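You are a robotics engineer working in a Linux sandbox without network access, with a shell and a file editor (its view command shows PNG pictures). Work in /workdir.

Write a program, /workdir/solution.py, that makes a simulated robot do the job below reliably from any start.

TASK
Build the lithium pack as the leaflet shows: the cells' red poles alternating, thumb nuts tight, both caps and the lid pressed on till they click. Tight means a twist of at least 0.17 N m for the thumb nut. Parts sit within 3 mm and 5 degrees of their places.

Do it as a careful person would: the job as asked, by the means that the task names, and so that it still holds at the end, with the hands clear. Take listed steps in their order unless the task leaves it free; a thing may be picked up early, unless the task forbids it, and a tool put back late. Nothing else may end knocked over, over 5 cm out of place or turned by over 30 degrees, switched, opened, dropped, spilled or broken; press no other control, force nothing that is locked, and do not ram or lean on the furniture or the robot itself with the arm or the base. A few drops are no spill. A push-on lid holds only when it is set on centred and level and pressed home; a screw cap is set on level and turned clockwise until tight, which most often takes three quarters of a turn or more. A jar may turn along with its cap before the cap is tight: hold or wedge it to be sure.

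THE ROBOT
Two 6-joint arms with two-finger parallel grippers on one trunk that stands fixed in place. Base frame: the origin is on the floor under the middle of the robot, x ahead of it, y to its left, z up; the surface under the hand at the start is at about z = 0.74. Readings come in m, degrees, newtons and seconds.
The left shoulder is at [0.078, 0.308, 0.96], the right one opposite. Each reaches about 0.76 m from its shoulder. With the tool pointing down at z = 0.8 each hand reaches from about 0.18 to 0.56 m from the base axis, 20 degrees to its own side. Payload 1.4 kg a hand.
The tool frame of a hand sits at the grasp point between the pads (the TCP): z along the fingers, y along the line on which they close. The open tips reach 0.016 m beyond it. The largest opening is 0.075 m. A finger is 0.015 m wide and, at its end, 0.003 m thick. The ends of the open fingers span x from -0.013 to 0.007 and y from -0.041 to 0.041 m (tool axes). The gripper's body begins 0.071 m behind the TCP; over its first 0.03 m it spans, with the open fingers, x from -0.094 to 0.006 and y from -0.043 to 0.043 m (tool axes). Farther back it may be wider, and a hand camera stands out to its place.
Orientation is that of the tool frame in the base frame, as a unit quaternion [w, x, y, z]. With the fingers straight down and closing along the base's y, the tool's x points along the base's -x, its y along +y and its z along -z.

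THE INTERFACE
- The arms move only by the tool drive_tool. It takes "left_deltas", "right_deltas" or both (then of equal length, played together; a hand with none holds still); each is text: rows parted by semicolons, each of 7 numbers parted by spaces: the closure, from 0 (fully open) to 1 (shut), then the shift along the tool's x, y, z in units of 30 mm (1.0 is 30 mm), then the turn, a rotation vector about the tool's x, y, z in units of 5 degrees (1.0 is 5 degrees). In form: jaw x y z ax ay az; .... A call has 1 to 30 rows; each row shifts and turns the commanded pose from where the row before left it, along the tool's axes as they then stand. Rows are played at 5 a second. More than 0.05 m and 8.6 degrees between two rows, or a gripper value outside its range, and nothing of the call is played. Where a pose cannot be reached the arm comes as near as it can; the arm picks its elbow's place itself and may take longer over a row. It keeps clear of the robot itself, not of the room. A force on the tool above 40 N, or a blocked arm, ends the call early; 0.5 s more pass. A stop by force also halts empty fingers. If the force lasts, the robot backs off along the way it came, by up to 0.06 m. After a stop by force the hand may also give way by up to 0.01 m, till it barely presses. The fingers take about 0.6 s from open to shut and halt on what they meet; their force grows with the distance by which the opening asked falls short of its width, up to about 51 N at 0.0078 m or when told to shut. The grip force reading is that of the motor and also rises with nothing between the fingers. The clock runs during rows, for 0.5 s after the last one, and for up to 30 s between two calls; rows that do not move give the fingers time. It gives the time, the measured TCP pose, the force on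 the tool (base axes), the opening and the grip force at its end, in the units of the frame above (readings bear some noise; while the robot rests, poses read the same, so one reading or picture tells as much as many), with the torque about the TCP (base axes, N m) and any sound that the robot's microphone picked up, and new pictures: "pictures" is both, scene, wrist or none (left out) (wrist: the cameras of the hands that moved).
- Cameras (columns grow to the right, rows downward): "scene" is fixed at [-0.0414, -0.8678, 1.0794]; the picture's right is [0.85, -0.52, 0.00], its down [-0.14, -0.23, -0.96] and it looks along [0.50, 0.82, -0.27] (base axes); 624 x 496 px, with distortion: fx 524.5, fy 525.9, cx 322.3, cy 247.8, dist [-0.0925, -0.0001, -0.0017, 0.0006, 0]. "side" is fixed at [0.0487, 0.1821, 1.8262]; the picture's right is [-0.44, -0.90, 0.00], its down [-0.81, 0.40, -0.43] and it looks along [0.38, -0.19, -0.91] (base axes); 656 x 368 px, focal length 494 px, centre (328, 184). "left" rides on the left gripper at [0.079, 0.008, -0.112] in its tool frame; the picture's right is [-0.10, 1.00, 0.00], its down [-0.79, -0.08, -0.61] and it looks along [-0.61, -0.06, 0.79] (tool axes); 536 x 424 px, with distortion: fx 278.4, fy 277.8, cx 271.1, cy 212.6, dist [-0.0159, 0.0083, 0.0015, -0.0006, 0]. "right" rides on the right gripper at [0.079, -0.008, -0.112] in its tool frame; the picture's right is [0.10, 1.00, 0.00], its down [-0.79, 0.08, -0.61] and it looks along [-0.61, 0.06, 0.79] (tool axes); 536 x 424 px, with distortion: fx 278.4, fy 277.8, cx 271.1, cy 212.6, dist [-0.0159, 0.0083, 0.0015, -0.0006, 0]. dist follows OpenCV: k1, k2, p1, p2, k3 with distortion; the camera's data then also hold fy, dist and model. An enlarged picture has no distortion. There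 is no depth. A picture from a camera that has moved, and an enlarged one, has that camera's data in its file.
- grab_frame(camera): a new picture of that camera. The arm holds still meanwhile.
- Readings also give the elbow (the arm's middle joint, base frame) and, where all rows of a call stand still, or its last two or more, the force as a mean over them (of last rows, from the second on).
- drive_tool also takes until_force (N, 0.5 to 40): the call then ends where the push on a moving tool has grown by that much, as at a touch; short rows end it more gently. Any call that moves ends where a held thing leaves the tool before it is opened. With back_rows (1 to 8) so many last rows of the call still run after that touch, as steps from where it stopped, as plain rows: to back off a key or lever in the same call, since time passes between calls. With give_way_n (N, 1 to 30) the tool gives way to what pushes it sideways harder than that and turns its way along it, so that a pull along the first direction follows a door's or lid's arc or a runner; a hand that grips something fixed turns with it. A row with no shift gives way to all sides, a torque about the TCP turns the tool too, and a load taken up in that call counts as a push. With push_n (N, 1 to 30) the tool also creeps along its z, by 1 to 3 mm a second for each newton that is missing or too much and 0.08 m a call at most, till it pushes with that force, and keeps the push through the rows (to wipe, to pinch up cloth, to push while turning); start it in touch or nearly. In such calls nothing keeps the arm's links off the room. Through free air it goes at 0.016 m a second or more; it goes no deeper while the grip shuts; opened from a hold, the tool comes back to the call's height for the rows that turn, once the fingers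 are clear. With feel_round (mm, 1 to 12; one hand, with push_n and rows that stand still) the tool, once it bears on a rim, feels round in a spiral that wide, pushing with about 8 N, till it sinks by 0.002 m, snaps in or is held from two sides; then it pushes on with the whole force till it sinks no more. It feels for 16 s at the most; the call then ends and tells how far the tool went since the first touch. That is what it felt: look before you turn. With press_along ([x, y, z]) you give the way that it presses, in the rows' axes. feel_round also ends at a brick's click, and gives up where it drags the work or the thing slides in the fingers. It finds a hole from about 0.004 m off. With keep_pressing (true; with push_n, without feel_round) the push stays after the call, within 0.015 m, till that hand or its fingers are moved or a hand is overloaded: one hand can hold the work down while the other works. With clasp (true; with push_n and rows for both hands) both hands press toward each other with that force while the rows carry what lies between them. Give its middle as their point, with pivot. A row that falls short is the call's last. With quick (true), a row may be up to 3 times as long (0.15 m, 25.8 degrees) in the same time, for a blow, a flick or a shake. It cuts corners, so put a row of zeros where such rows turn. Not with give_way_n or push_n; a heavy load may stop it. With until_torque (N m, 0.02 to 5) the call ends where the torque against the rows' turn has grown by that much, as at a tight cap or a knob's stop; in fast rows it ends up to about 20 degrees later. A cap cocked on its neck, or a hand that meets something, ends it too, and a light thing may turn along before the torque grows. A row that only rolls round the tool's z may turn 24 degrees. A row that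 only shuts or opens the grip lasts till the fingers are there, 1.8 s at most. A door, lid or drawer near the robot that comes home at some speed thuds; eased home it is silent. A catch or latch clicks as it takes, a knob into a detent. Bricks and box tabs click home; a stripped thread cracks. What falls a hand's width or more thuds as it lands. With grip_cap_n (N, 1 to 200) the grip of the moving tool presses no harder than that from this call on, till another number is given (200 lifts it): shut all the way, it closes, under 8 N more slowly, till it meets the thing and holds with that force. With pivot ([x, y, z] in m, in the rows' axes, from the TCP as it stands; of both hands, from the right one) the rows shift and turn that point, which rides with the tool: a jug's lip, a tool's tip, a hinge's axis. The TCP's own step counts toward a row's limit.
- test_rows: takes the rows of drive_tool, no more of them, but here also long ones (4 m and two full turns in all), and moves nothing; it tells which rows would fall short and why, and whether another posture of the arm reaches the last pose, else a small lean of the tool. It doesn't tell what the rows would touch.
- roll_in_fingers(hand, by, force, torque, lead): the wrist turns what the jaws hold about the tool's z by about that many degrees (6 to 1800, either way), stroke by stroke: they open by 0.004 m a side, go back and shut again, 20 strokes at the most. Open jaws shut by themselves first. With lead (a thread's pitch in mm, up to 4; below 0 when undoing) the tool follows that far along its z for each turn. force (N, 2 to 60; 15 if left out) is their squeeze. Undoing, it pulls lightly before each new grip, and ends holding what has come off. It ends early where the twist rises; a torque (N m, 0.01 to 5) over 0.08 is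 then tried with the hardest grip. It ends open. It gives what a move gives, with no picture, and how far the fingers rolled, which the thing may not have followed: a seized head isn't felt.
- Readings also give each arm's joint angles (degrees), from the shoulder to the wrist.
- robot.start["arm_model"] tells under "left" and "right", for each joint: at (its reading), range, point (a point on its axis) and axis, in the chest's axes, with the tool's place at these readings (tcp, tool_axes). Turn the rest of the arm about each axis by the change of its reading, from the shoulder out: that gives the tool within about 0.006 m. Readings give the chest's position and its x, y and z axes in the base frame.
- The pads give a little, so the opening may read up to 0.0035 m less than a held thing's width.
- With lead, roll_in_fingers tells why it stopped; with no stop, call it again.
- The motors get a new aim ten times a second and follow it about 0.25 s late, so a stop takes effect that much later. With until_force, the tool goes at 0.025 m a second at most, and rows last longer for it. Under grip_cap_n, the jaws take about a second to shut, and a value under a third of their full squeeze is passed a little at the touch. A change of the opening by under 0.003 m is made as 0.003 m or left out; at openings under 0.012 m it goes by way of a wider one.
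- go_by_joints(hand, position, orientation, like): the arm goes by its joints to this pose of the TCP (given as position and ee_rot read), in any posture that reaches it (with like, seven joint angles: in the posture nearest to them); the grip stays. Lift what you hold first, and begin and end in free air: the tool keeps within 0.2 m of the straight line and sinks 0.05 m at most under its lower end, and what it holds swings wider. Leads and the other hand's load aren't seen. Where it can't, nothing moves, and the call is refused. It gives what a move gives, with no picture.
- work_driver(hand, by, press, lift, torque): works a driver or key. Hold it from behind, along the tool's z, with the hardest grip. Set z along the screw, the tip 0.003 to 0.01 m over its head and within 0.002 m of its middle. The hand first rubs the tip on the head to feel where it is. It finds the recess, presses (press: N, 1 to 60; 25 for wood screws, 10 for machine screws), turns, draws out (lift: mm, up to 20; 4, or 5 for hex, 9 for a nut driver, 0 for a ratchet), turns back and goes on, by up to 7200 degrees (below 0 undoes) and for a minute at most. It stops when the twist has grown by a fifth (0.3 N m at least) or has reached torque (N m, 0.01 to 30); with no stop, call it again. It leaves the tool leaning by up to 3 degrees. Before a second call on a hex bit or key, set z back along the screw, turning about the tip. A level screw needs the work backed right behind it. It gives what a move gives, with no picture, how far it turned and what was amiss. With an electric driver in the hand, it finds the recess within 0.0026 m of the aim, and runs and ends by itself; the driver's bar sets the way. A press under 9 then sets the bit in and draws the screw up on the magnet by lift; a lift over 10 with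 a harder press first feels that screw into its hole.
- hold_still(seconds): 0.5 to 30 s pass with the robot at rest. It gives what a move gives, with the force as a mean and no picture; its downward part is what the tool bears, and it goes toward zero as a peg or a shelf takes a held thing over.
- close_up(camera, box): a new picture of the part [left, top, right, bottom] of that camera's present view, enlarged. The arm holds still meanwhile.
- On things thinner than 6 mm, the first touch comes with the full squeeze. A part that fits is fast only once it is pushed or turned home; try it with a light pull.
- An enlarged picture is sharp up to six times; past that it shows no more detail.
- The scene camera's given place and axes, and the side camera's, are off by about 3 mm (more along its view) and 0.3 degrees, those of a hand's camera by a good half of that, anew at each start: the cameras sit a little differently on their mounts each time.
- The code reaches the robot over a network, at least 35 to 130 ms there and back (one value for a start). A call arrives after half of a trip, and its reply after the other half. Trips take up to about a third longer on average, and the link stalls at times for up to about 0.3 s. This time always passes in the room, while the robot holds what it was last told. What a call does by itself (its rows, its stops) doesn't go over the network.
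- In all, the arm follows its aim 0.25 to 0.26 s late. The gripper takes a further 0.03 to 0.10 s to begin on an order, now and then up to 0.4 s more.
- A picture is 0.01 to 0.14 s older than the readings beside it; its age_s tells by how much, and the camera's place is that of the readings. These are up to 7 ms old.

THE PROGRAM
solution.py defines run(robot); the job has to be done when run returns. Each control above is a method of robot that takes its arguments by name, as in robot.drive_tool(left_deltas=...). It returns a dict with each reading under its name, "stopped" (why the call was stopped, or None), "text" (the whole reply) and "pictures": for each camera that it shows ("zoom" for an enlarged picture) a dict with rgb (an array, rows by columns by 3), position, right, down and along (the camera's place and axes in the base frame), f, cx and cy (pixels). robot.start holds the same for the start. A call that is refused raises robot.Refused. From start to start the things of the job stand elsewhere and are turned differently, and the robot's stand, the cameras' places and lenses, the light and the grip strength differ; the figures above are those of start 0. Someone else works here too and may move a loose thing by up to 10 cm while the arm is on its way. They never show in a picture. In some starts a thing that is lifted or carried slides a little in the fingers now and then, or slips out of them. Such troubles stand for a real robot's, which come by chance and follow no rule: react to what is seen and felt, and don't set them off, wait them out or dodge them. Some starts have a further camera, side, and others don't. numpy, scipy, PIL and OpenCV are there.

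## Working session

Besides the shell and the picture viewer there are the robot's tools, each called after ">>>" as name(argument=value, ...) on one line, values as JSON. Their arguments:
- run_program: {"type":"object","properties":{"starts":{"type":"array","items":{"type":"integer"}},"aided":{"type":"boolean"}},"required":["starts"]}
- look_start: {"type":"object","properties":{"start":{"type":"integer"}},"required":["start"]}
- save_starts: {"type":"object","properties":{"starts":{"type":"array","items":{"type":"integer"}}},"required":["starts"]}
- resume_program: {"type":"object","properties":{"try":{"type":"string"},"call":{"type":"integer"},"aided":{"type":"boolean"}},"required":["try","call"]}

Start 0 reads:
time: 0.0
left_position: [0.2894, 0.4212, 0.9776]
left_ee_rot: [0.001, -0.002, 1.0, 0.006]
left_force: [0.6, 0.2, -0.7]
left_moment: [0.01, -0.02, 0.03]
left_opening: 0.075
left_gripper_force: 0.0
left_joint angles: [-23.6, 5.5, 0.0, 99.3, 74.8, 90.6, -23.4]
left_elbow: [0.1019, 0.318, 1.223]
right_position: [0.3238, -0.2251, 0.9791]
right_ee_rot: [-0.002, 0.0, 1.0, 0.003]
right_force: [-0.7, 0.3, -0.1]
right_moment: [-0.02, 0.01, 0.04]
right_opening: 0.075
right_gripper_force: 0.1
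right_joint angles: [13.5, 9.8, 0.0, 94.2, 76.1, 89.7, 13.5]
right_elbow: [0.123, -0.2851, 1.2199]
chest position: [-0.0, -0.0001, 0.96]
chest axes: [[1.0, 0.0, 0.0], [0.0, 1.0, 0.0], [0.0, 0.0, 1.0]]
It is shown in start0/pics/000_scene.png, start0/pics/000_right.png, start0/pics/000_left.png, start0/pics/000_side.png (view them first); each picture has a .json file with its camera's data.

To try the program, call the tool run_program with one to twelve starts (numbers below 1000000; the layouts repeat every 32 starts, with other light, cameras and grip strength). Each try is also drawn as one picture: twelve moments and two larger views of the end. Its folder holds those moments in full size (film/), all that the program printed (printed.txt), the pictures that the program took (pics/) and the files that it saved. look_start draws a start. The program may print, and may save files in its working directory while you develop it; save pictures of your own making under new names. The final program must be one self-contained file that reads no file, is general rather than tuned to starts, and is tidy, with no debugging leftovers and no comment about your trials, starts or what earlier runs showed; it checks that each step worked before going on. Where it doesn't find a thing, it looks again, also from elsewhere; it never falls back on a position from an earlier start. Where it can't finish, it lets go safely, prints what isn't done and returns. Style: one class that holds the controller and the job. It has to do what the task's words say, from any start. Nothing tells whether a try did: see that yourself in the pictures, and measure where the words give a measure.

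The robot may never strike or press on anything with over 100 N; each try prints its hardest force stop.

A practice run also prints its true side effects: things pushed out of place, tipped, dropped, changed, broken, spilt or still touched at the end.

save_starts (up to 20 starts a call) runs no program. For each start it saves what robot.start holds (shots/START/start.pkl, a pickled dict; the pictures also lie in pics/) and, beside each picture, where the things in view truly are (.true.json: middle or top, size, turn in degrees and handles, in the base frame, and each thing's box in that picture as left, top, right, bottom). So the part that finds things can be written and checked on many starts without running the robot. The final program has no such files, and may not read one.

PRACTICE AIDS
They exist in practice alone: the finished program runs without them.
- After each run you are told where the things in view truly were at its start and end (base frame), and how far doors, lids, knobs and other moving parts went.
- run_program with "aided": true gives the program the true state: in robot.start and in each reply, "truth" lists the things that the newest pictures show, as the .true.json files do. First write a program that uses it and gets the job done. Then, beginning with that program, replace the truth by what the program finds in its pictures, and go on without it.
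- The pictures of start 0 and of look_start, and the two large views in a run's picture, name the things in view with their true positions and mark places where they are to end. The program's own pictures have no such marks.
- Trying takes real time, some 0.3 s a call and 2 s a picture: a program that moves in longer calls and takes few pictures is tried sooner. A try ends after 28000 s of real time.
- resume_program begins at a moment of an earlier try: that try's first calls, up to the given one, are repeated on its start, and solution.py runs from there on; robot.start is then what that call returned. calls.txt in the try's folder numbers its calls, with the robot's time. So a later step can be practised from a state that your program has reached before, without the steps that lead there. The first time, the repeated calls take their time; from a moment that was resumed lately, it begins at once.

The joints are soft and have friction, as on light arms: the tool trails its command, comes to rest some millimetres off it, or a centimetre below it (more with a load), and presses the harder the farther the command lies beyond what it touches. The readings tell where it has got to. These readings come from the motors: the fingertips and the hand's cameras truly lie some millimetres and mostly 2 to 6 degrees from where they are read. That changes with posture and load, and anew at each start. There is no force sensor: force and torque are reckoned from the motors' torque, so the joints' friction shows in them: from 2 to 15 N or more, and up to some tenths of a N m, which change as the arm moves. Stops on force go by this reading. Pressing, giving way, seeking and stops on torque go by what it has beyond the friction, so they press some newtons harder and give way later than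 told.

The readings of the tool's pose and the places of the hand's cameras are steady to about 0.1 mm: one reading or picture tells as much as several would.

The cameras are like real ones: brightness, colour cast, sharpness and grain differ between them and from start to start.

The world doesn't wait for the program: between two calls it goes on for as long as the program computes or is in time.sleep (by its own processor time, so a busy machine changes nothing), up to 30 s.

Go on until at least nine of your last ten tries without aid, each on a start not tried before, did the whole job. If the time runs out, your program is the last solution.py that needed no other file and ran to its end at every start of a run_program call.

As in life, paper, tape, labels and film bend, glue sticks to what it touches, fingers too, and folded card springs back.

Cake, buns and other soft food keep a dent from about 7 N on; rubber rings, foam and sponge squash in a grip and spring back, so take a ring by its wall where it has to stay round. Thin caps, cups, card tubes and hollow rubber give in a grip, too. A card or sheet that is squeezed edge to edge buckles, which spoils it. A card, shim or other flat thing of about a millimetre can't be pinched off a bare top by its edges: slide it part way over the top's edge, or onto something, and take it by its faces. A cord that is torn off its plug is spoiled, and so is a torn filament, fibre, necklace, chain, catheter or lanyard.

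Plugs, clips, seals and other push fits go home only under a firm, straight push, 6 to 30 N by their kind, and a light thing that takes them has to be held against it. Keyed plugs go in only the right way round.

```bash
cd /workdir; ls -laR . | head -60; cat start0/pics/*.json; nproc; free -g; python3 -c "import cv2, scipy, numpy; print(cv2.__version__, scipy.__version__, numpy.__version__)"; pip list 2>/dev/null | head -80
```

```text
.:
total 16
drwxr-xr-x  4 agent agent 4096 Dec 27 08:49 .
drwxr-xr-x 22 root  root  4096 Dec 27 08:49 ..
drwxr-xr-x  2 agent agent 4096 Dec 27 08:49 pics
drwxr-xr-x  3 agent agent 4096 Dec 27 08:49 start0

./pics:
total 8
drwxr-xr-x 2 agent agent 4096 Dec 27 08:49 .
drwxr-xr-x 4 agent agent 4096 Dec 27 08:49 ..

./start0:
total 12
drwxr-xr-x 3 agent agent 4096 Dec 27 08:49 .
drwxr-xr-x 4 agent agent 4096 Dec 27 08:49 ..
drwxr-xr-x 2 agent agent 4096 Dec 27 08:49 pics

./start0/pics:
total 1388
drwxr-xr-x 2 agent agent   4096 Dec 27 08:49 .
drwxr-xr-x 3 agent agent   4096 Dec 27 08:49 ..
-rw-r--r-- 1 agent agent    276 Jan  1  1970 000_left.json
-rw-r--r-- 1 agent agent 311203 Jan  1  1970 000_left.png
-rw-r--r-- 1 agent agent    277 Jan  1  1970 000_right.json
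-rw-r--r-- 1 agent agent 272937 Jan  1  1970 000_right.png
-rw-r--r-- 1 agent agent    278 Jan  1  1970 000_scene.json
-rw-r--r-- 1 agent agent 416368 Jan  1  1970 000_scene.png
-rw-r--r-- 1 agent agent    198 Jan  1  1970 000_side.json
-rw-r--r-- 1 agent agent 389570 Jan  1  1970 000_side.png
{"position": [0.2108, 0.4273, 1.0904], "right": [0.0947, 0.9954, 0.011], "down": [0.7859, -0.0816, 0.6129], "along": [0.611, -0.0494, -0.7901], "f": 278.4, "cx": 271.1, "cy": 212.6, "fy": 277.8, "dist": [-0.0159, 0.0083, 0.0015, -0.0006, 0], "model": "radial", "age_s": 0.028}{"position": [0.2451, -0.233, 1.0913], "right": [-0.0975, 0.9952, 0.0045], "down": [0.7883, 0.0745, 0.6107], "along": [0.6075, 0.0631, -0.7918], "f": 278.4, "cx": 271.1, "cy": 212.6, "fy": 277.8, "dist": [-0.0159, 0.0083, 0.0015, -0.0006, 0], "model": "radial", "age_s": 0.034}{"position": [-0.0414, -0.8678, 1.0794], "right": [0.855, -0.5186, 0.0], "down": [-0.1406, -0.2319, -0.9625], "along": [0.4992, 0.823, -0.2712], "f": 524.5, "cx": 322.3, "cy": 247.8, "fy": 525.9, "dist": [-0.0925, -0.0001, -0.0017, 0.0006, 0], "model": "radial", "age_s": 0.032}{"position": [0.0487, 0.1821, 1.8262], "right": [-0.4426, -0.8967, 0.0], "down": [-0.8115, 0.4006, -0.4255], "along": [0.3815, -0.1883, -0.905], "f": 493.8, "cx": 328.0, "cy": 184.0, "age_s": 0.046}2
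               total        used        free      shared  buff/cache   available
Mem:               3           0           3           0           0           3
Swap:              0           0           0
4.12.0 1.16.1 2.3.5
```

View /workdir/start0/pics/000_scene.png

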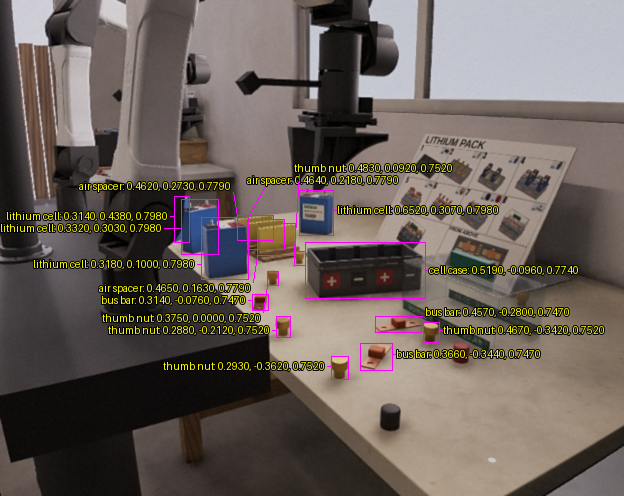

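View /workdir/start0/pics/000_right.png

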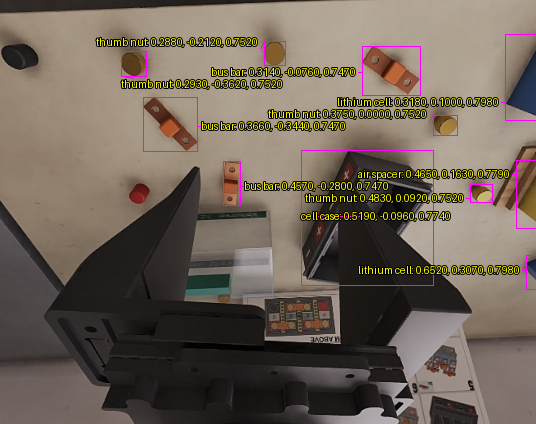

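View /workdir/start0/pics/000_left.png

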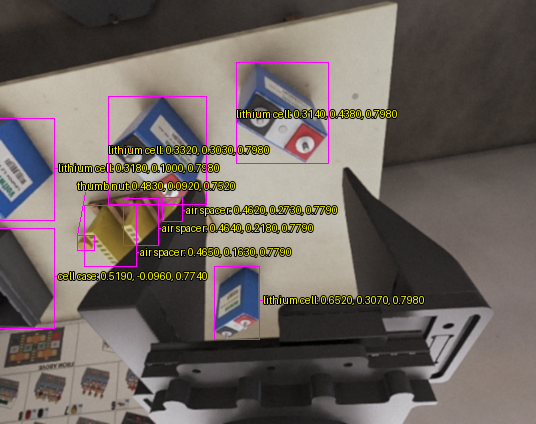

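View /workdir/start0/pics/000_side.png

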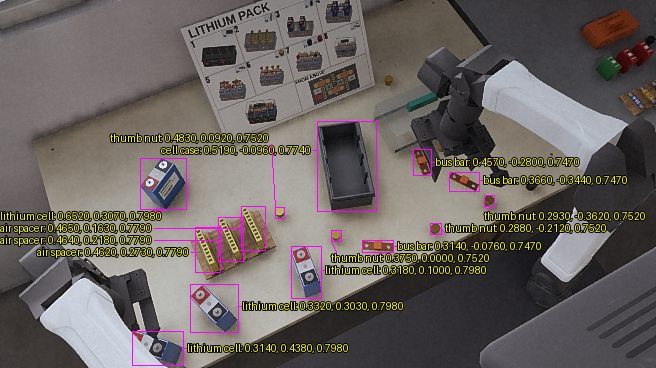

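>>> save_starts(starts=[0,1,2,3,4,5,6,7,8,9,10,11,12,13,14,15])

```text
shots/0: start.pkl, pics/000_scene.true.json, pics/000_right.true.json, pics/000_left.true.json, pics/000_side.true.json
shots/1: start.pkl, pics/000_scene.true.json, pics/000_right.true.json, pics/000_left.true.json, pics/000_side.true.json
shots/2: start.pkl, pics/000_scene.true.json, pics/000_right.true.json, pics/000_left.true.json, pics/000_side.true.json
shots/3: start.pkl, pics/000_scene.true.json, pics/000_right.true.json, pics/000_left.true.json, pics/000_side.true.json
shots/4: start.pkl, pics/000_scene.true.json, pics/000_right.true.json, pics/000_left.true.json, pics/000_side.true.json
shots/5: start.pkl, pics/000_scene.true.json, pics/000_right.true.json, pics/000_left.true.json, pics/000_side.true.json
shots/6: start.pkl, pics/000_scene.true.json, pics/000_right.true.json, pics/000_left.true.json, pics/000_side.true.json
shots/7: start.pkl, pics/000_scene.true.json, pics/000_right.true.json, pics/000_left.true.json, pics/000_side.true.json
shots/8: start.pkl, pics/000_scene.true.json, pics/000_right.true.json, pics/000_left.true.json, pics/000_side.true.json
shots/9: start.pkl, pics/000_scene.true.json, pics/000_right.true.json, pics/000_left.true.json, pics/000_side.true.json
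shots/10: start.pkl, pics/000_scene.true.json, pics/000_right.true.json, pics/000_left.true.json, pics/000_side.true.json
shots/11: start.pkl, pics/000_scene.true.json, pics/000_right.true.json, pics/000_left.true.json, pics/000_side.true.json
shots/12: start.pkl, pics/000_scene.true.json, pics/000_right.true.json, pics/000_left.true.json, pics/000_side.true.json
shots/13: start.pkl, pics/000_scene.true.json, pics/000_right.true.json, pics/000_left.true.json, pics/000_side.true.json
shots/14: start.pkl, pics/000_scene.true.json, pics/000_right.true.json, pics/000_left.true.json, pics/000_side.true.json
shots/15: start.pkl, pics/000_scene.true.json, pics/000_right.true.json, pics/000_left.true.json, pics/000_side.true.json
```

```bash
cd /workdir; cat > solution.py <<'E'
import numpy as np, pickle
from PIL import Image
def run(robot):
    s=robot.start
    print({k:(v if k not in('pictures',) else list(v.keys())) for k,v in s.items()})
    for i,(c,b) in enumerate([('scene',[370,120,590,320]),('side',[175,0,385,135]),('side',[180,20,290,130]),('side',[270,0,380,110]),('scene',[390,250,540,370]),('scene',[295,230,435,310]),('side',[300,110,390,220]),('side',[120,140,290,290])]):
        r=robot.close_up(camera=c,box=b)
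        p=r['pictures']['zoom']
        print(r['text'], p['rgb'].shape, {k:v for k,v in p.items() if k!='rgb'})
E
```

```text
(no output)
```

>>> run_program(starts=[0], aided=true)

```text
start 0: the program ran to its end; ended at 0 s after 8 calls; force stops 0; side effects: none; picture: runs/002_start0/film.png
truly, at the start (base frame, m): cell case middle [0.519, -0.096, 0.774], turned -17.0 degrees; lithium cell middle [0.314, 0.438, 0.798], turned 137.0 degrees; lithium cell middle [0.318, 0.1, 0.798], turned 85.0 degrees; lithium cell middle [0.332, 0.303, 0.798], turned 111.0 degrees; lithium cell middle [0.652, 0.307, 0.798], turned -144.0 degrees; air spacer middle [0.462, 0.273, 0.779], turned -89.0 degrees; air spacer middle [0.464, 0.218, 0.779], turned -89.0 degrees; air spacer middle [0.465, 0.163, 0.779], turned -89.0 degrees; bus bar middle [0.314, -0.076, 0.747], turned -120.0 degrees; bus bar middle [0.366, -0.344, 0.747], turned -146.0 degrees; bus bar middle [0.457, -0.28, 0.747], turned 169.0 degrees; thumb nut middle [0.483, 0.092, 0.752], turned 167.0 degrees; thumb nut middle [0.467, -0.342, 0.752], turned 57.0 degrees; thumb nut middle [0.293, -0.362, 0.752], turned 134.0 degrees; thumb nut middle [0.375, 0.0, 0.752], turned 110.0 degrees; thumb nut middle [0.288, -0.212, 0.752], turned -7.0 degrees
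truly, at the end (base frame, m): cell case middle [0.519, -0.096, 0.774], turned -17.0 degrees; lithium cell middle [0.314, 0.438, 0.798], turned 137.0 degrees; lithium cell middle [0.318, 0.1, 0.798], turned 85.0 degrees; lithium cell middle [0.332, 0.303, 0.798], turned 111.0 degrees; lithium cell middle [0.652, 0.307, 0.798], turned -144.0 degrees; air spacer middle [0.462, 0.273, 0.779], turned -89.0 degrees; air spacer middle [0.464, 0.218, 0.779], turned -89.0 degrees; air spacer middle [0.465, 0.163, 0.779], turned -89.0 degrees; bus bar middle [0.314, -0.076, 0.747], turned -120.0 degrees; bus bar middle [0.366, -0.344, 0.747], turned -146.0 degrees; bus bar middle [0.457, -0.28, 0.747], turned 169.0 degrees; thumb nut middle [0.483, 0.092, 0.752], turned 167.0 degrees; thumb nut middle [0.467, -0.342, 0.752], turned 57.0 degrees; thumb nut middle [0.293, -0.362, 0.752], turned 134.0 degrees; thumb nut middle [0.375, 0.0, 0.752], turned 110.0 degrees; thumb nut middle [0.288, -0.212, 0.752], turned -7.0 degrees
False, False], 'tcp': [0.3237, -0.2251, 0.0191], 'tool_axes': [[-1.0, 0.0, 0.0028], [0.0, 1.0, 0.0054], [-0.0028, 0.0054, -1.0]]}}}
2.42 times; it has an f, cx and cy of its own (497, 624, 3) {'position': array([-0.0414, -0.8678,  1.0794]), 'right': array([ 0.855 , -0.5186,  0.    ]), 'down': array([-0.1406, -0.2319, -0.9625]), 'along': array([ 0.4992,  0.823 , -0.2712]), 'f': 1268.2, 'cx': -79.3, 'cy': 316.9, 'age_s': 0.035}
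2.73 times; it has an f, cx and cy of its own (368, 656, 3) {'position': array([0.0487, 0.1821, 1.8262]), 'right': array([-0.4426, -0.8967,  0.    ]), 'down': array([-0.8115,  0.4006, -0.4255]), 'along': array([ 0.3815, -0.1883, -0.905 ]), 'f': 1346.0, 'cx': 458.8, 'cy': 501.6, 'age_s': 0.033}
3.35 times; it has an f, cx and cy of its own (368, 656, 3) {'position': array([0.0487, 0.1821, 1.8262]), 'right': array([-0.4426, -0.8967,  0.    ]), 'down': array([-0.8115,  0.4006, -0.4255]), 'along': array([ 0.3815, -0.1883, -0.905 ]), 'f': 1651.9, 'cx': 639.1, 'cy': 548.7, 'age_s': 0.05}
3.35 times; it has an f, cx and cy of its own (368, 656, 3) {'position': array([0.0487, 0.1821, 1.8262]), 'right': array([-0.4426, -0.8967,  0.    ]), 'down': array([-0.8115,  0.4006, -0.4255]), 'along': array([ 0.3815, -0.1883, -0.905 ]), 'f': 1651.9, 'cx': 338.0, 'cy': 615.6, 'age_s': 0.033}
4.03 times; it has an f, cx and cy of its own (497, 624, 3) {'position': array([-0.0414, -0.8678,  1.0794]), 'right': array([ 0.855 , -0.5186,  0.    ]), 'down': array([-0.1406, -0.2319, -0.9625]), 'along': array([ 0.4992,  0.823 , -0.2712]), 'f': 2114.5, 'cx': -273.4, 'cy': -7.9, 'age_s': 0.036}
4.44 times; it has an f, cx and cy of its own (497, 624, 3) {'position': array([-0.0414, -0.8678,  1.0794]), 'right': array([ 0.855 , -0.5186,  0.    ]), 'down': array([-0.1406, -0.2319, -0.9625]), 'along': array([ 0.4992,  0.823 , -0.2712]), 'f': 2326.3, 'cx': 121.4, 'cy': 149.2, 'age_s': 0.053}
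3.35 times; it has an f, cx and cy of its own (368, 656, 3) {'position': array([0.0487, 0.1821, 1.8262]), 'right': array([-0.4426, -0.8967,  0.    ]), 'down': array([-0.8115,  0.4006, -0.4255]), 'along': array([ 0.3815, -0.1883, -0.905 ]), 'f': 1651.9, 'cx': 271.1, 'cy': 247.6, 'age_s': 0.027}
2.45 times; it has an f, cx and cy of its own (368, 656, 3) {'position': array([0.0487, 0.1821, 1.8262]), 'right': array([-0.4426, -0.8967,  0.    ]), 'down': array([-0.8115,  0.4006, -0.4255]), 'along': array([ 0.3815, -0.1883, -0.905 ]), 'f': 1211.4, 'cx': 629.8, 'cy': 107.9, 'age_s': 0.044}
```

```bash
cd /workdir; ls -R runs | head -60; cat runs/002_start0/printed.txt | head -c 9000; echo; cat runs/002_start0/calls.txt; ls -R shots/0; cat shots/0/pics/000_side.true.json
```

```text
runs:
002_start0

runs/002_start0:
calls.txt
film
film.png
pics
printed.txt
solution.py

runs/002_start0/film:
00_0s.png
01_0s.png
02_0s.png
03_0s.png
04_0s.png
05_0s.png
06_0s.png
07_0s.png
08_0s.png
09_0s.png
10_0s.png
11_0s.png

runs/002_start0/pics:
000_left.json
000_left.png
000_right.json
000_right.png
000_scene.json
000_scene.png
000_side.json
000_side.png
001_zoom.json
001_zoom.png
002_zoom.json
002_zoom.png
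003_zoom.json
003_zoom.png
004_zoom.json
004_zoom.png
005_zoom.json
005_zoom.png
006_zoom.json
006_zoom.png
007_zoom.json
007_zoom.png
008_zoom.json
008_zoom.png
{'stopped': None, 'text': 'time: 0.0\nleft_position: [0.2894, 0.4212, 0.9776]\nleft_ee_rot: [0.001, -0.002, 1.0, 0.006]\nleft_force: [0.6, 0.2, -0.7]\nleft_moment: [0.01, -0.02, 0.03]\nleft_opening: 0.075\nleft_gripper_force: 0.0\nleft_joint angles: [-23.6, 5.5, 0.0, 99.3, 74.8, 90.6, -23.4]\nleft_elbow: [0.1019, 0.318, 1.223]\nright_position: [0.3238, -0.2251, 0.9791]\nright_ee_rot: [-0.002, 0.0, 1.0, 0.003]\nright_force: [-0.7, 0.3, -0.1]\nright_moment: [-0.02, 0.01, 0.04]\nright_opening: 0.075\nright_gripper_force: 0.1\nright_joint angles: [13.5, 9.8, 0.0, 94.2, 76.1, 89.7, 13.5]\nright_elbow: [0.123, -0.2851, 1.2199]\nchest position: [-0.0, -0.0001, 0.96]\nchest axes: [[1.0, 0.0, 0.0], [0.0, 1.0, 0.0], [0.0, 0.0, 1.0]]', 'time': 0.0, 'left_position': [0.2894, 0.4212, 0.9776], 'left_ee_rot': [0.001, -0.002, 1.0, 0.006], 'left_force': [0.6, 0.2, -0.7], 'left_moment': [0.01, -0.02, 0.03], 'left_opening': 0.075, 'left_gripper_force': 0.0, 'left_joint angles': [-23.6, 5.5, 0.0, 99.3, 74.8, 90.6, -23.4], 'left_elbow': [0.1019, 0.318, 1.223], 'right_position': [0.3238, -0.2251, 0.9791], 'right_ee_rot': [-0.002, 0.0, 1.0, 0.003], 'right_force': [-0.7, 0.3, -0.1], 'right_moment': [-0.02, 0.01, 0.04], 'right_opening': 0.075, 'right_gripper_force': 0.1, 'right_joint angles': [13.5, 9.8, 0.0, 94.2, 76.1, 89.7, 13.5], 'right_elbow': [0.123, -0.2851, 1.2199], 'chest position': [-0.0, -0.0001, 0.96], 'chest axes': [[1.0, 0.0, 0.0], [0.0, 1.0, 0.0], [0.0, 0.0, 1.0]], 'truth': [{'name': 'cell case', 'centre': [0.519, -0.096, 0.774], 'size': [0.203, 0.105, 0.068], 'yaw': -17.0, 'tilt': 0, 'foot_top_z': [0.74, 0.808]}, {'name':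 'lithium cell', 'centre': [0.314, 0.438, 0.798], 'size': [0.036, 0.08, 0.115], 'yaw': 137.0, 'tilt': 0, 'foot_top_z': [0.74, 0.855]}, {'name': 'lithium cell', 'centre': [0.318, 0.1, 0.798], 'size': [0.036, 0.08, 0.115], 'yaw': 85.0, 'tilt': 0, 'foot_top_z': [0.74, 0.855]}, {'name': 'lithium cell', 'centre': [0.332, 0.303, 0.798], 'size': [0.036, 0.08, 0.115], 'yaw': 111.0, 'tilt': 0, 'foot_top_z': [0.74, 0.855]}, {'name': 'lithium cell', 'centre': [0.652, 0.307, 0.798], 'size': [0.036, 0.08, 0.115], 'yaw': -144.0, 'tilt': 0, 'foot_top_z': [0.74, 0.855]}, {'name': 'air spacer', 'centre': [0.462, 0.273, 0.779], 'size': [0.012, 0.088, 0.062], 'yaw': -89.0, 'tilt': 0, 'foot_top_z': [0.748, 0.81]}, {'name': 'air spacer', 'centre': [0.464, 0.218, 0.779], 'size': [0.012, 0.088, 0.062], 'yaw': -89.0, 'tilt': 0, 'foot_top_z': [0.748, 0.81]}, {'name': 'air spacer', 'centre': [0.465, 0.163, 0.779], 'size': [0.012, 0.088, 0.062], 'yaw': -89.0, 'tilt': 0, 'foot_top_z': [0.748, 0.81]}, {'name': 'bus bar', 'centre': [0.314, -0.076, 0.747], 'size': [0.072, 0.021, 0.014], 'yaw': -120.0, 'tilt': 0, 'foot_top_z': [0.74, 0.754]}, {'name': 'bus bar', 'centre': [0.366, -0.344, 0.747], 'size': [0.072, 0.021, 0.014], 'yaw': -146.0, 'tilt': 0, 'foot_top_z': [0.74, 0.754]}, {'name': 'bus bar', 'centre': [0.457, -0.28, 0.747], 'size': [0.072, 0.021, 0.014], 'yaw': 169.0, 'tilt': 0, 'foot_top_z': [0.74, 0.754]}, {'name': 'thumb nut', 'centre': [0.483, 0.092, 0.752], 'size': [0.022, 0.022, 0.024], 'yaw': 167.0, 'tilt': 0, 'foot_top_z': [0.74, 0.764]}, {'name': 'thumb nut', 'centre': [0.467, -0.342, 0.752], 'size': [0.022, 0.022, 0.024], 'yaw': 57.0, 'tilt': 0, 'foot_top_z': [0.74, 0.764]}, {'name': 'thumb nut', 'centre': [0.293, -0.362, 0.752], 'size': [0.022, 0.022, 0.024], 'yaw': 134.0, 'tilt': 0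, 'foot_top_z': [0.74, 0.764]}, {'name': 'thumb nut', 'centre': [0.375, 0.0, 0.752], 'size': [0.022, 0.022, 0.024], 'yaw': 110.0, 'tilt': 0, 'foot_top_z': [0.74, 0.764]}, {'name': 'thumb nut', 'centre': [0.288, -0.212, 0.752], 'size': [0.022, 0.022, 0.024], 'yaw': -7.0, 'tilt': 0, 'foot_top_z': [0.74, 0.764]}], 'pictures': ['scene', 'right', 'left', 'side'], 'arm_model': {'left': {'at': [-23.59, 5.53, 0.0, 99.3, 74.81, 90.6, -23.43], 'range': [[-148.0, 173.0], [-88.0, 118.0], [0.0, 0.0], [2.0, 175.0], [-88.0, 88.0], [2.0, 178.0], [-118.0, 118.0]], 'point': [[0.06, 0.3, -0.0409], [0.0783, 0.308, 0.0], [0.0783, 0.308, 0.0], [0.1016, 0.3182, 0.2628], [0.3328, 0.4191, 0.2581], [0.3694, 0.4351, 0.1843], [0.3332, 0.4197, 0.1488]], 'axis': [[0.0, 0.0, -1.0], [-0.4002, 0.9164, 0.0], [0.0, 0.0, 0.0], [-0.4002, 0.9164, 0.0], [-0.4002, 0.9164, 0.0], [0.9164, 0.4002, 0.0063], [-0.0016, -0.0121, 0.9999]], 'slides': [False, False, False, False, False, False, False], 'tcp': [0.2894, 0.4212, 0.0177], 'tool_axes': [[-1.0, -0.0028, -0.0017], [-0.0029, 0.9999, 0.0121], [0.0016, 0.0121, -0.9999]]}, 'right': {'at': [13.5, 9.76, 0.0, 94.2, 76.13, 89.66, 13.5], 'range': [[-148.0, 173.0], [-88.0, 118.0], [0.0, 0.0], [2.0, 175.0], [-88.0, 88.0], [2.0, 178.0], [-118.0, 118.0]], 'point': [[0.06, -0.3, -0.0409], [0.0794, -0.2953, 0.0], [0.0794, -0.2953, 0.0], [0.1229, -0.2849, 0.2602], [0.3682, -0.226, 0.2593], [0.4065, -0.2168, 0.1853], [0.368, -0.2258, 0.15]], 'axis': [[0.0, 0.0, 1.0], [-0.2335, 0.9724, 0.0], [0.0, 0.0, 0.0], [-0.2335, 0.9724, 0.0], [-0.2335, 0.9724, 0.0], [-0.9724, -0.2335, 0.0014], [-0.0028, 0.0054, -1.0]], 'slides': [False, False, False, False, False, False, False], 'tcp': [0.3237, -0.2251, 0.0191], 'tool_axes': [[-1.0, 0.0, 0.0028], [0.0, 1.0, 0.0054], [-0.0028, 0.0054, -1.0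]]}}}
2.42 times; it has an f, cx and cy of its own (497, 624, 3) {'position': array([-0.0414, -0.8678,  1.0794]), 'right': array([ 0.855 , -0.5186,  0.    ]), 'down': array([-0.1406, -0.2319, -0.9625]), 'along': array([ 0.4992,  0.823 , -0.2712]), 'f': 1268.2, 'cx': -79.3, 'cy': 316.9, 'age_s': 0.035}
2.73 times; it has an f, cx and cy of its own (368, 656, 3) {'position': array([0.0487, 0.1821, 1.8262]), 'right': array([-0.4426, -0.8967,  0.    ]), 'down': array([-0.8115,  0.4006, -0.4255]), 'along': array([ 0.3815, -0.1883, -0.905 ]), 'f': 1346.0, 'cx': 458.8, 'cy': 501.6, 'age_s': 0.033}
3.35 times; it has an f, cx and cy of its own (368, 656, 3) {'position': array([0.0487, 0.1821, 1.8262]), 'right': array([-0.4426, -0.8967,  0.    ]), 'down': array([-0.8115,  0.4006, -0.4255]), 'along': array([ 0.3815, -0.1883, -0.905 ]), 'f': 1651.9, 'cx': 639.1, 'cy': 548.7, 'age_s': 0.05}
3.35 times; it has an f, cx and cy of its own (368, 656, 3) {'position': array([0.0487, 0.1821, 1.8262]), 'right': array([-0.4426, -0.8967,  0.    ]), 'down': array([-0.8115,  0.4006, -0.4255]), 'along': array([ 0.3815, -0.1883, -0.905 ]), 'f': 1651.9, 'cx': 338.0, 'cy': 615.6, 'age_s': 0.033}
4.03 times; it has an f, cx and cy of its own (497, 624, 3) {'position': array([-0.0414, -0.8678,  1.0794]), 'right': array([ 0.855 , -0.5186,  0.    ]), 'down': array([-0.1406, -0.2319, -0.9625]), 'along': array([ 0.4992,  0.823 , -0.2712]), 'f': 2114.5, 'cx': -273.4, 'cy': -7.9, 'age_s': 0.036}
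4.44 times; it has an f, cx and cy of its own (497, 624, 3) {'position': array([-0.0414, -0.8678,  1.0794]), 'right': array([ 0.855 , -0.5186,  0.    ]), 'down': array([-0.1406, -0.2319, -0.9625]), 'along': array([ 0.4992,  0.823 , -0.2712]), 'f': 2326.3, 'cx': 121.4, 'cy': 149.2, 'age_s': 0.053}
3.35 times; it has an f, cx and cy of its own (368, 656, 3) {'position': array([0.0487, 0.1821, 1.8262]), 'right': array([-0.4426, -0.8967,  0.    ]), 'down': array([-0.8115,  0.4006, -0.4255]), 'along': array([ 0.3815, -0.1883, -0.905 ]), 'f': 1651.9, 'cx': 271.1, 'cy': 247.6, 'age_s': 0.027}
2.45 times; it has an f, cx and cy of its own (368, 656, 3) {'position': array([0.0487, 0.1821, 1.8262]), 'right': array([-0.4426, -0.8967,  0.    ]), 'down': array([-0.8115,  0.4006, -0.4255]), 'along': array([ 0.3815, -0.1883, -0.905 ]), 'f': 1211.4, 'cx': 629.8, 'cy': 107.9, 'age_s': 0.044}

1 0.1 s close_up
2 0.1 s close_up
3 0.2 s close_up
4 0.2 s close_up
5 0.3 s close_up
6 0.3 s close_up
7 0.4 s close_up
8 0.4 s close_up
shots/0:
pics
start.pkl

shots/0/pics:
000_left.json
000_left.png
000_left.true.json
000_right.json
000_right.png
000_right.true.json
000_scene.json
000_scene.png
000_scene.true.json
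000_side.json
000_side.png
000_side.true.json
{"time_s": 0.0, "things": [{"name": "cell case", "centre": [0.519, -0.096, 0.774], "size": [0.203, 0.105, 0.068], "yaw": -17.0, "tilt": 0, "foot_top_z": [0.74, 0.808], "box": [317, 121, 376, 211]}, {"name": "lithium cell", "centre": [0.314, 0.438, 0.798], "size": [0.036, 0.08, 0.115], "yaw": 137.0, "tilt": 0, "foot_top_z": [0.74, 0.855], "box": [132, 331, 183, 365]}, {"name": "lithium cell", "centre": [0.318, 0.1, 0.798], "size": [0.036, 0.08, 0.115], "yaw": 85.0, "tilt": 0, "foot_top_z": [0.74, 0.855], "box": [291, 246, 321, 298]}, {"name": "lithium cell", "centre": [0.332, 0.303, 0.798], "size": [0.036, 0.08, 0.115], "yaw": 111.0, "tilt": 0, "foot_top_z": [0.74, 0.855], "box": [190, 284, 238, 332]}, {"name": "lithium cell", "centre": [0.652, 0.307, 0.798], "size": [0.036, 0.08, 0.115], "yaw": -144.0, "tilt": 0, "foot_top_z": [0.74, 0.855], "box": [140, 158, 186, 209]}, {"name": "air spacer", "centre": [0.462, 0.273, 0.779], "size": [0.012, 0.088, 0.062], "yaw": -89.0, "tilt": 0, "foot_top_z": [0.748, 0.81], "box": [195, 227, 220, 272]}, {"name": "air spacer", "centre": [0.464, 0.218, 0.779], "size": [0.012, 0.088, 0.062], "yaw": -89.0, "tilt": 0, "foot_top_z": [0.748, 0.81], "box": [218, 217, 243, 261]}, {"name": "air spacer", "centre": [0.465, 0.163, 0.779], "size": [0.012, 0.088, 0.062], "yaw": -89.0, "tilt": 0, "foot_top_z": [0.748, 0.81], "box": [241, 206, 265, 250]}, {"name": "bus bar", "centre": [0.314, -0.076, 0.747], "size": [0.072, 0.021, 0.014], "yaw": -120.0, "tilt": 0, "foot_top_z": [0.74, 0.754], "box": [362, 240, 393, 252]}, {"name": "bus bar", "centre": [0.366, -0.344, 0.747], "size": [0.072, 0.021, 0.014], "yaw": -146.0, "tilt": 0, "foot_top_z": [0.74, 0.754], "box": [449, 172, 479, 191]}, {"name": "bus bar",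 "centre": [0.457, -0.28, 0.747], "size": [0.072, 0.021, 0.014], "yaw": 169.0, "tilt": 0, "foot_top_z": [0.74, 0.754], "box": [413, 149, 431, 175]}, {"name": "thumb nut", "centre": [0.483, 0.092, 0.752], "size": [0.022, 0.022, 0.024], "yaw": 167.0, "tilt": 0, "foot_top_z": [0.74, 0.764], "box": [275, 207, 284, 218]}, {"name": "thumb nut", "centre": [0.467, -0.342, 0.752], "size": [0.022, 0.022, 0.024], "yaw": 57.0, "tilt": 0, "foot_top_z": [0.74, 0.764]}, {"name": "thumb nut", "centre": [0.293, -0.362, 0.752], "size": [0.022, 0.022, 0.024], "yaw": 134.0, "tilt": 0, "foot_top_z": [0.74, 0.764], "box": [484, 195, 494, 206]}, {"name": "thumb nut", "centre": [0.375, 0.0, 0.752], "size": [0.022, 0.022, 0.024], "yaw": 110.0, "tilt": 0, "foot_top_z": [0.74, 0.764], "box": [331, 230, 341, 241]}, {"name": "thumb nut", "centre": [0.288, -0.212, 0.752], "size": [0.022, 0.022, 0.024], "yaw": -7.0, "tilt": 0, "foot_top_z": [0.74, 0.764], "box": [430, 223, 441, 234]}]}
```

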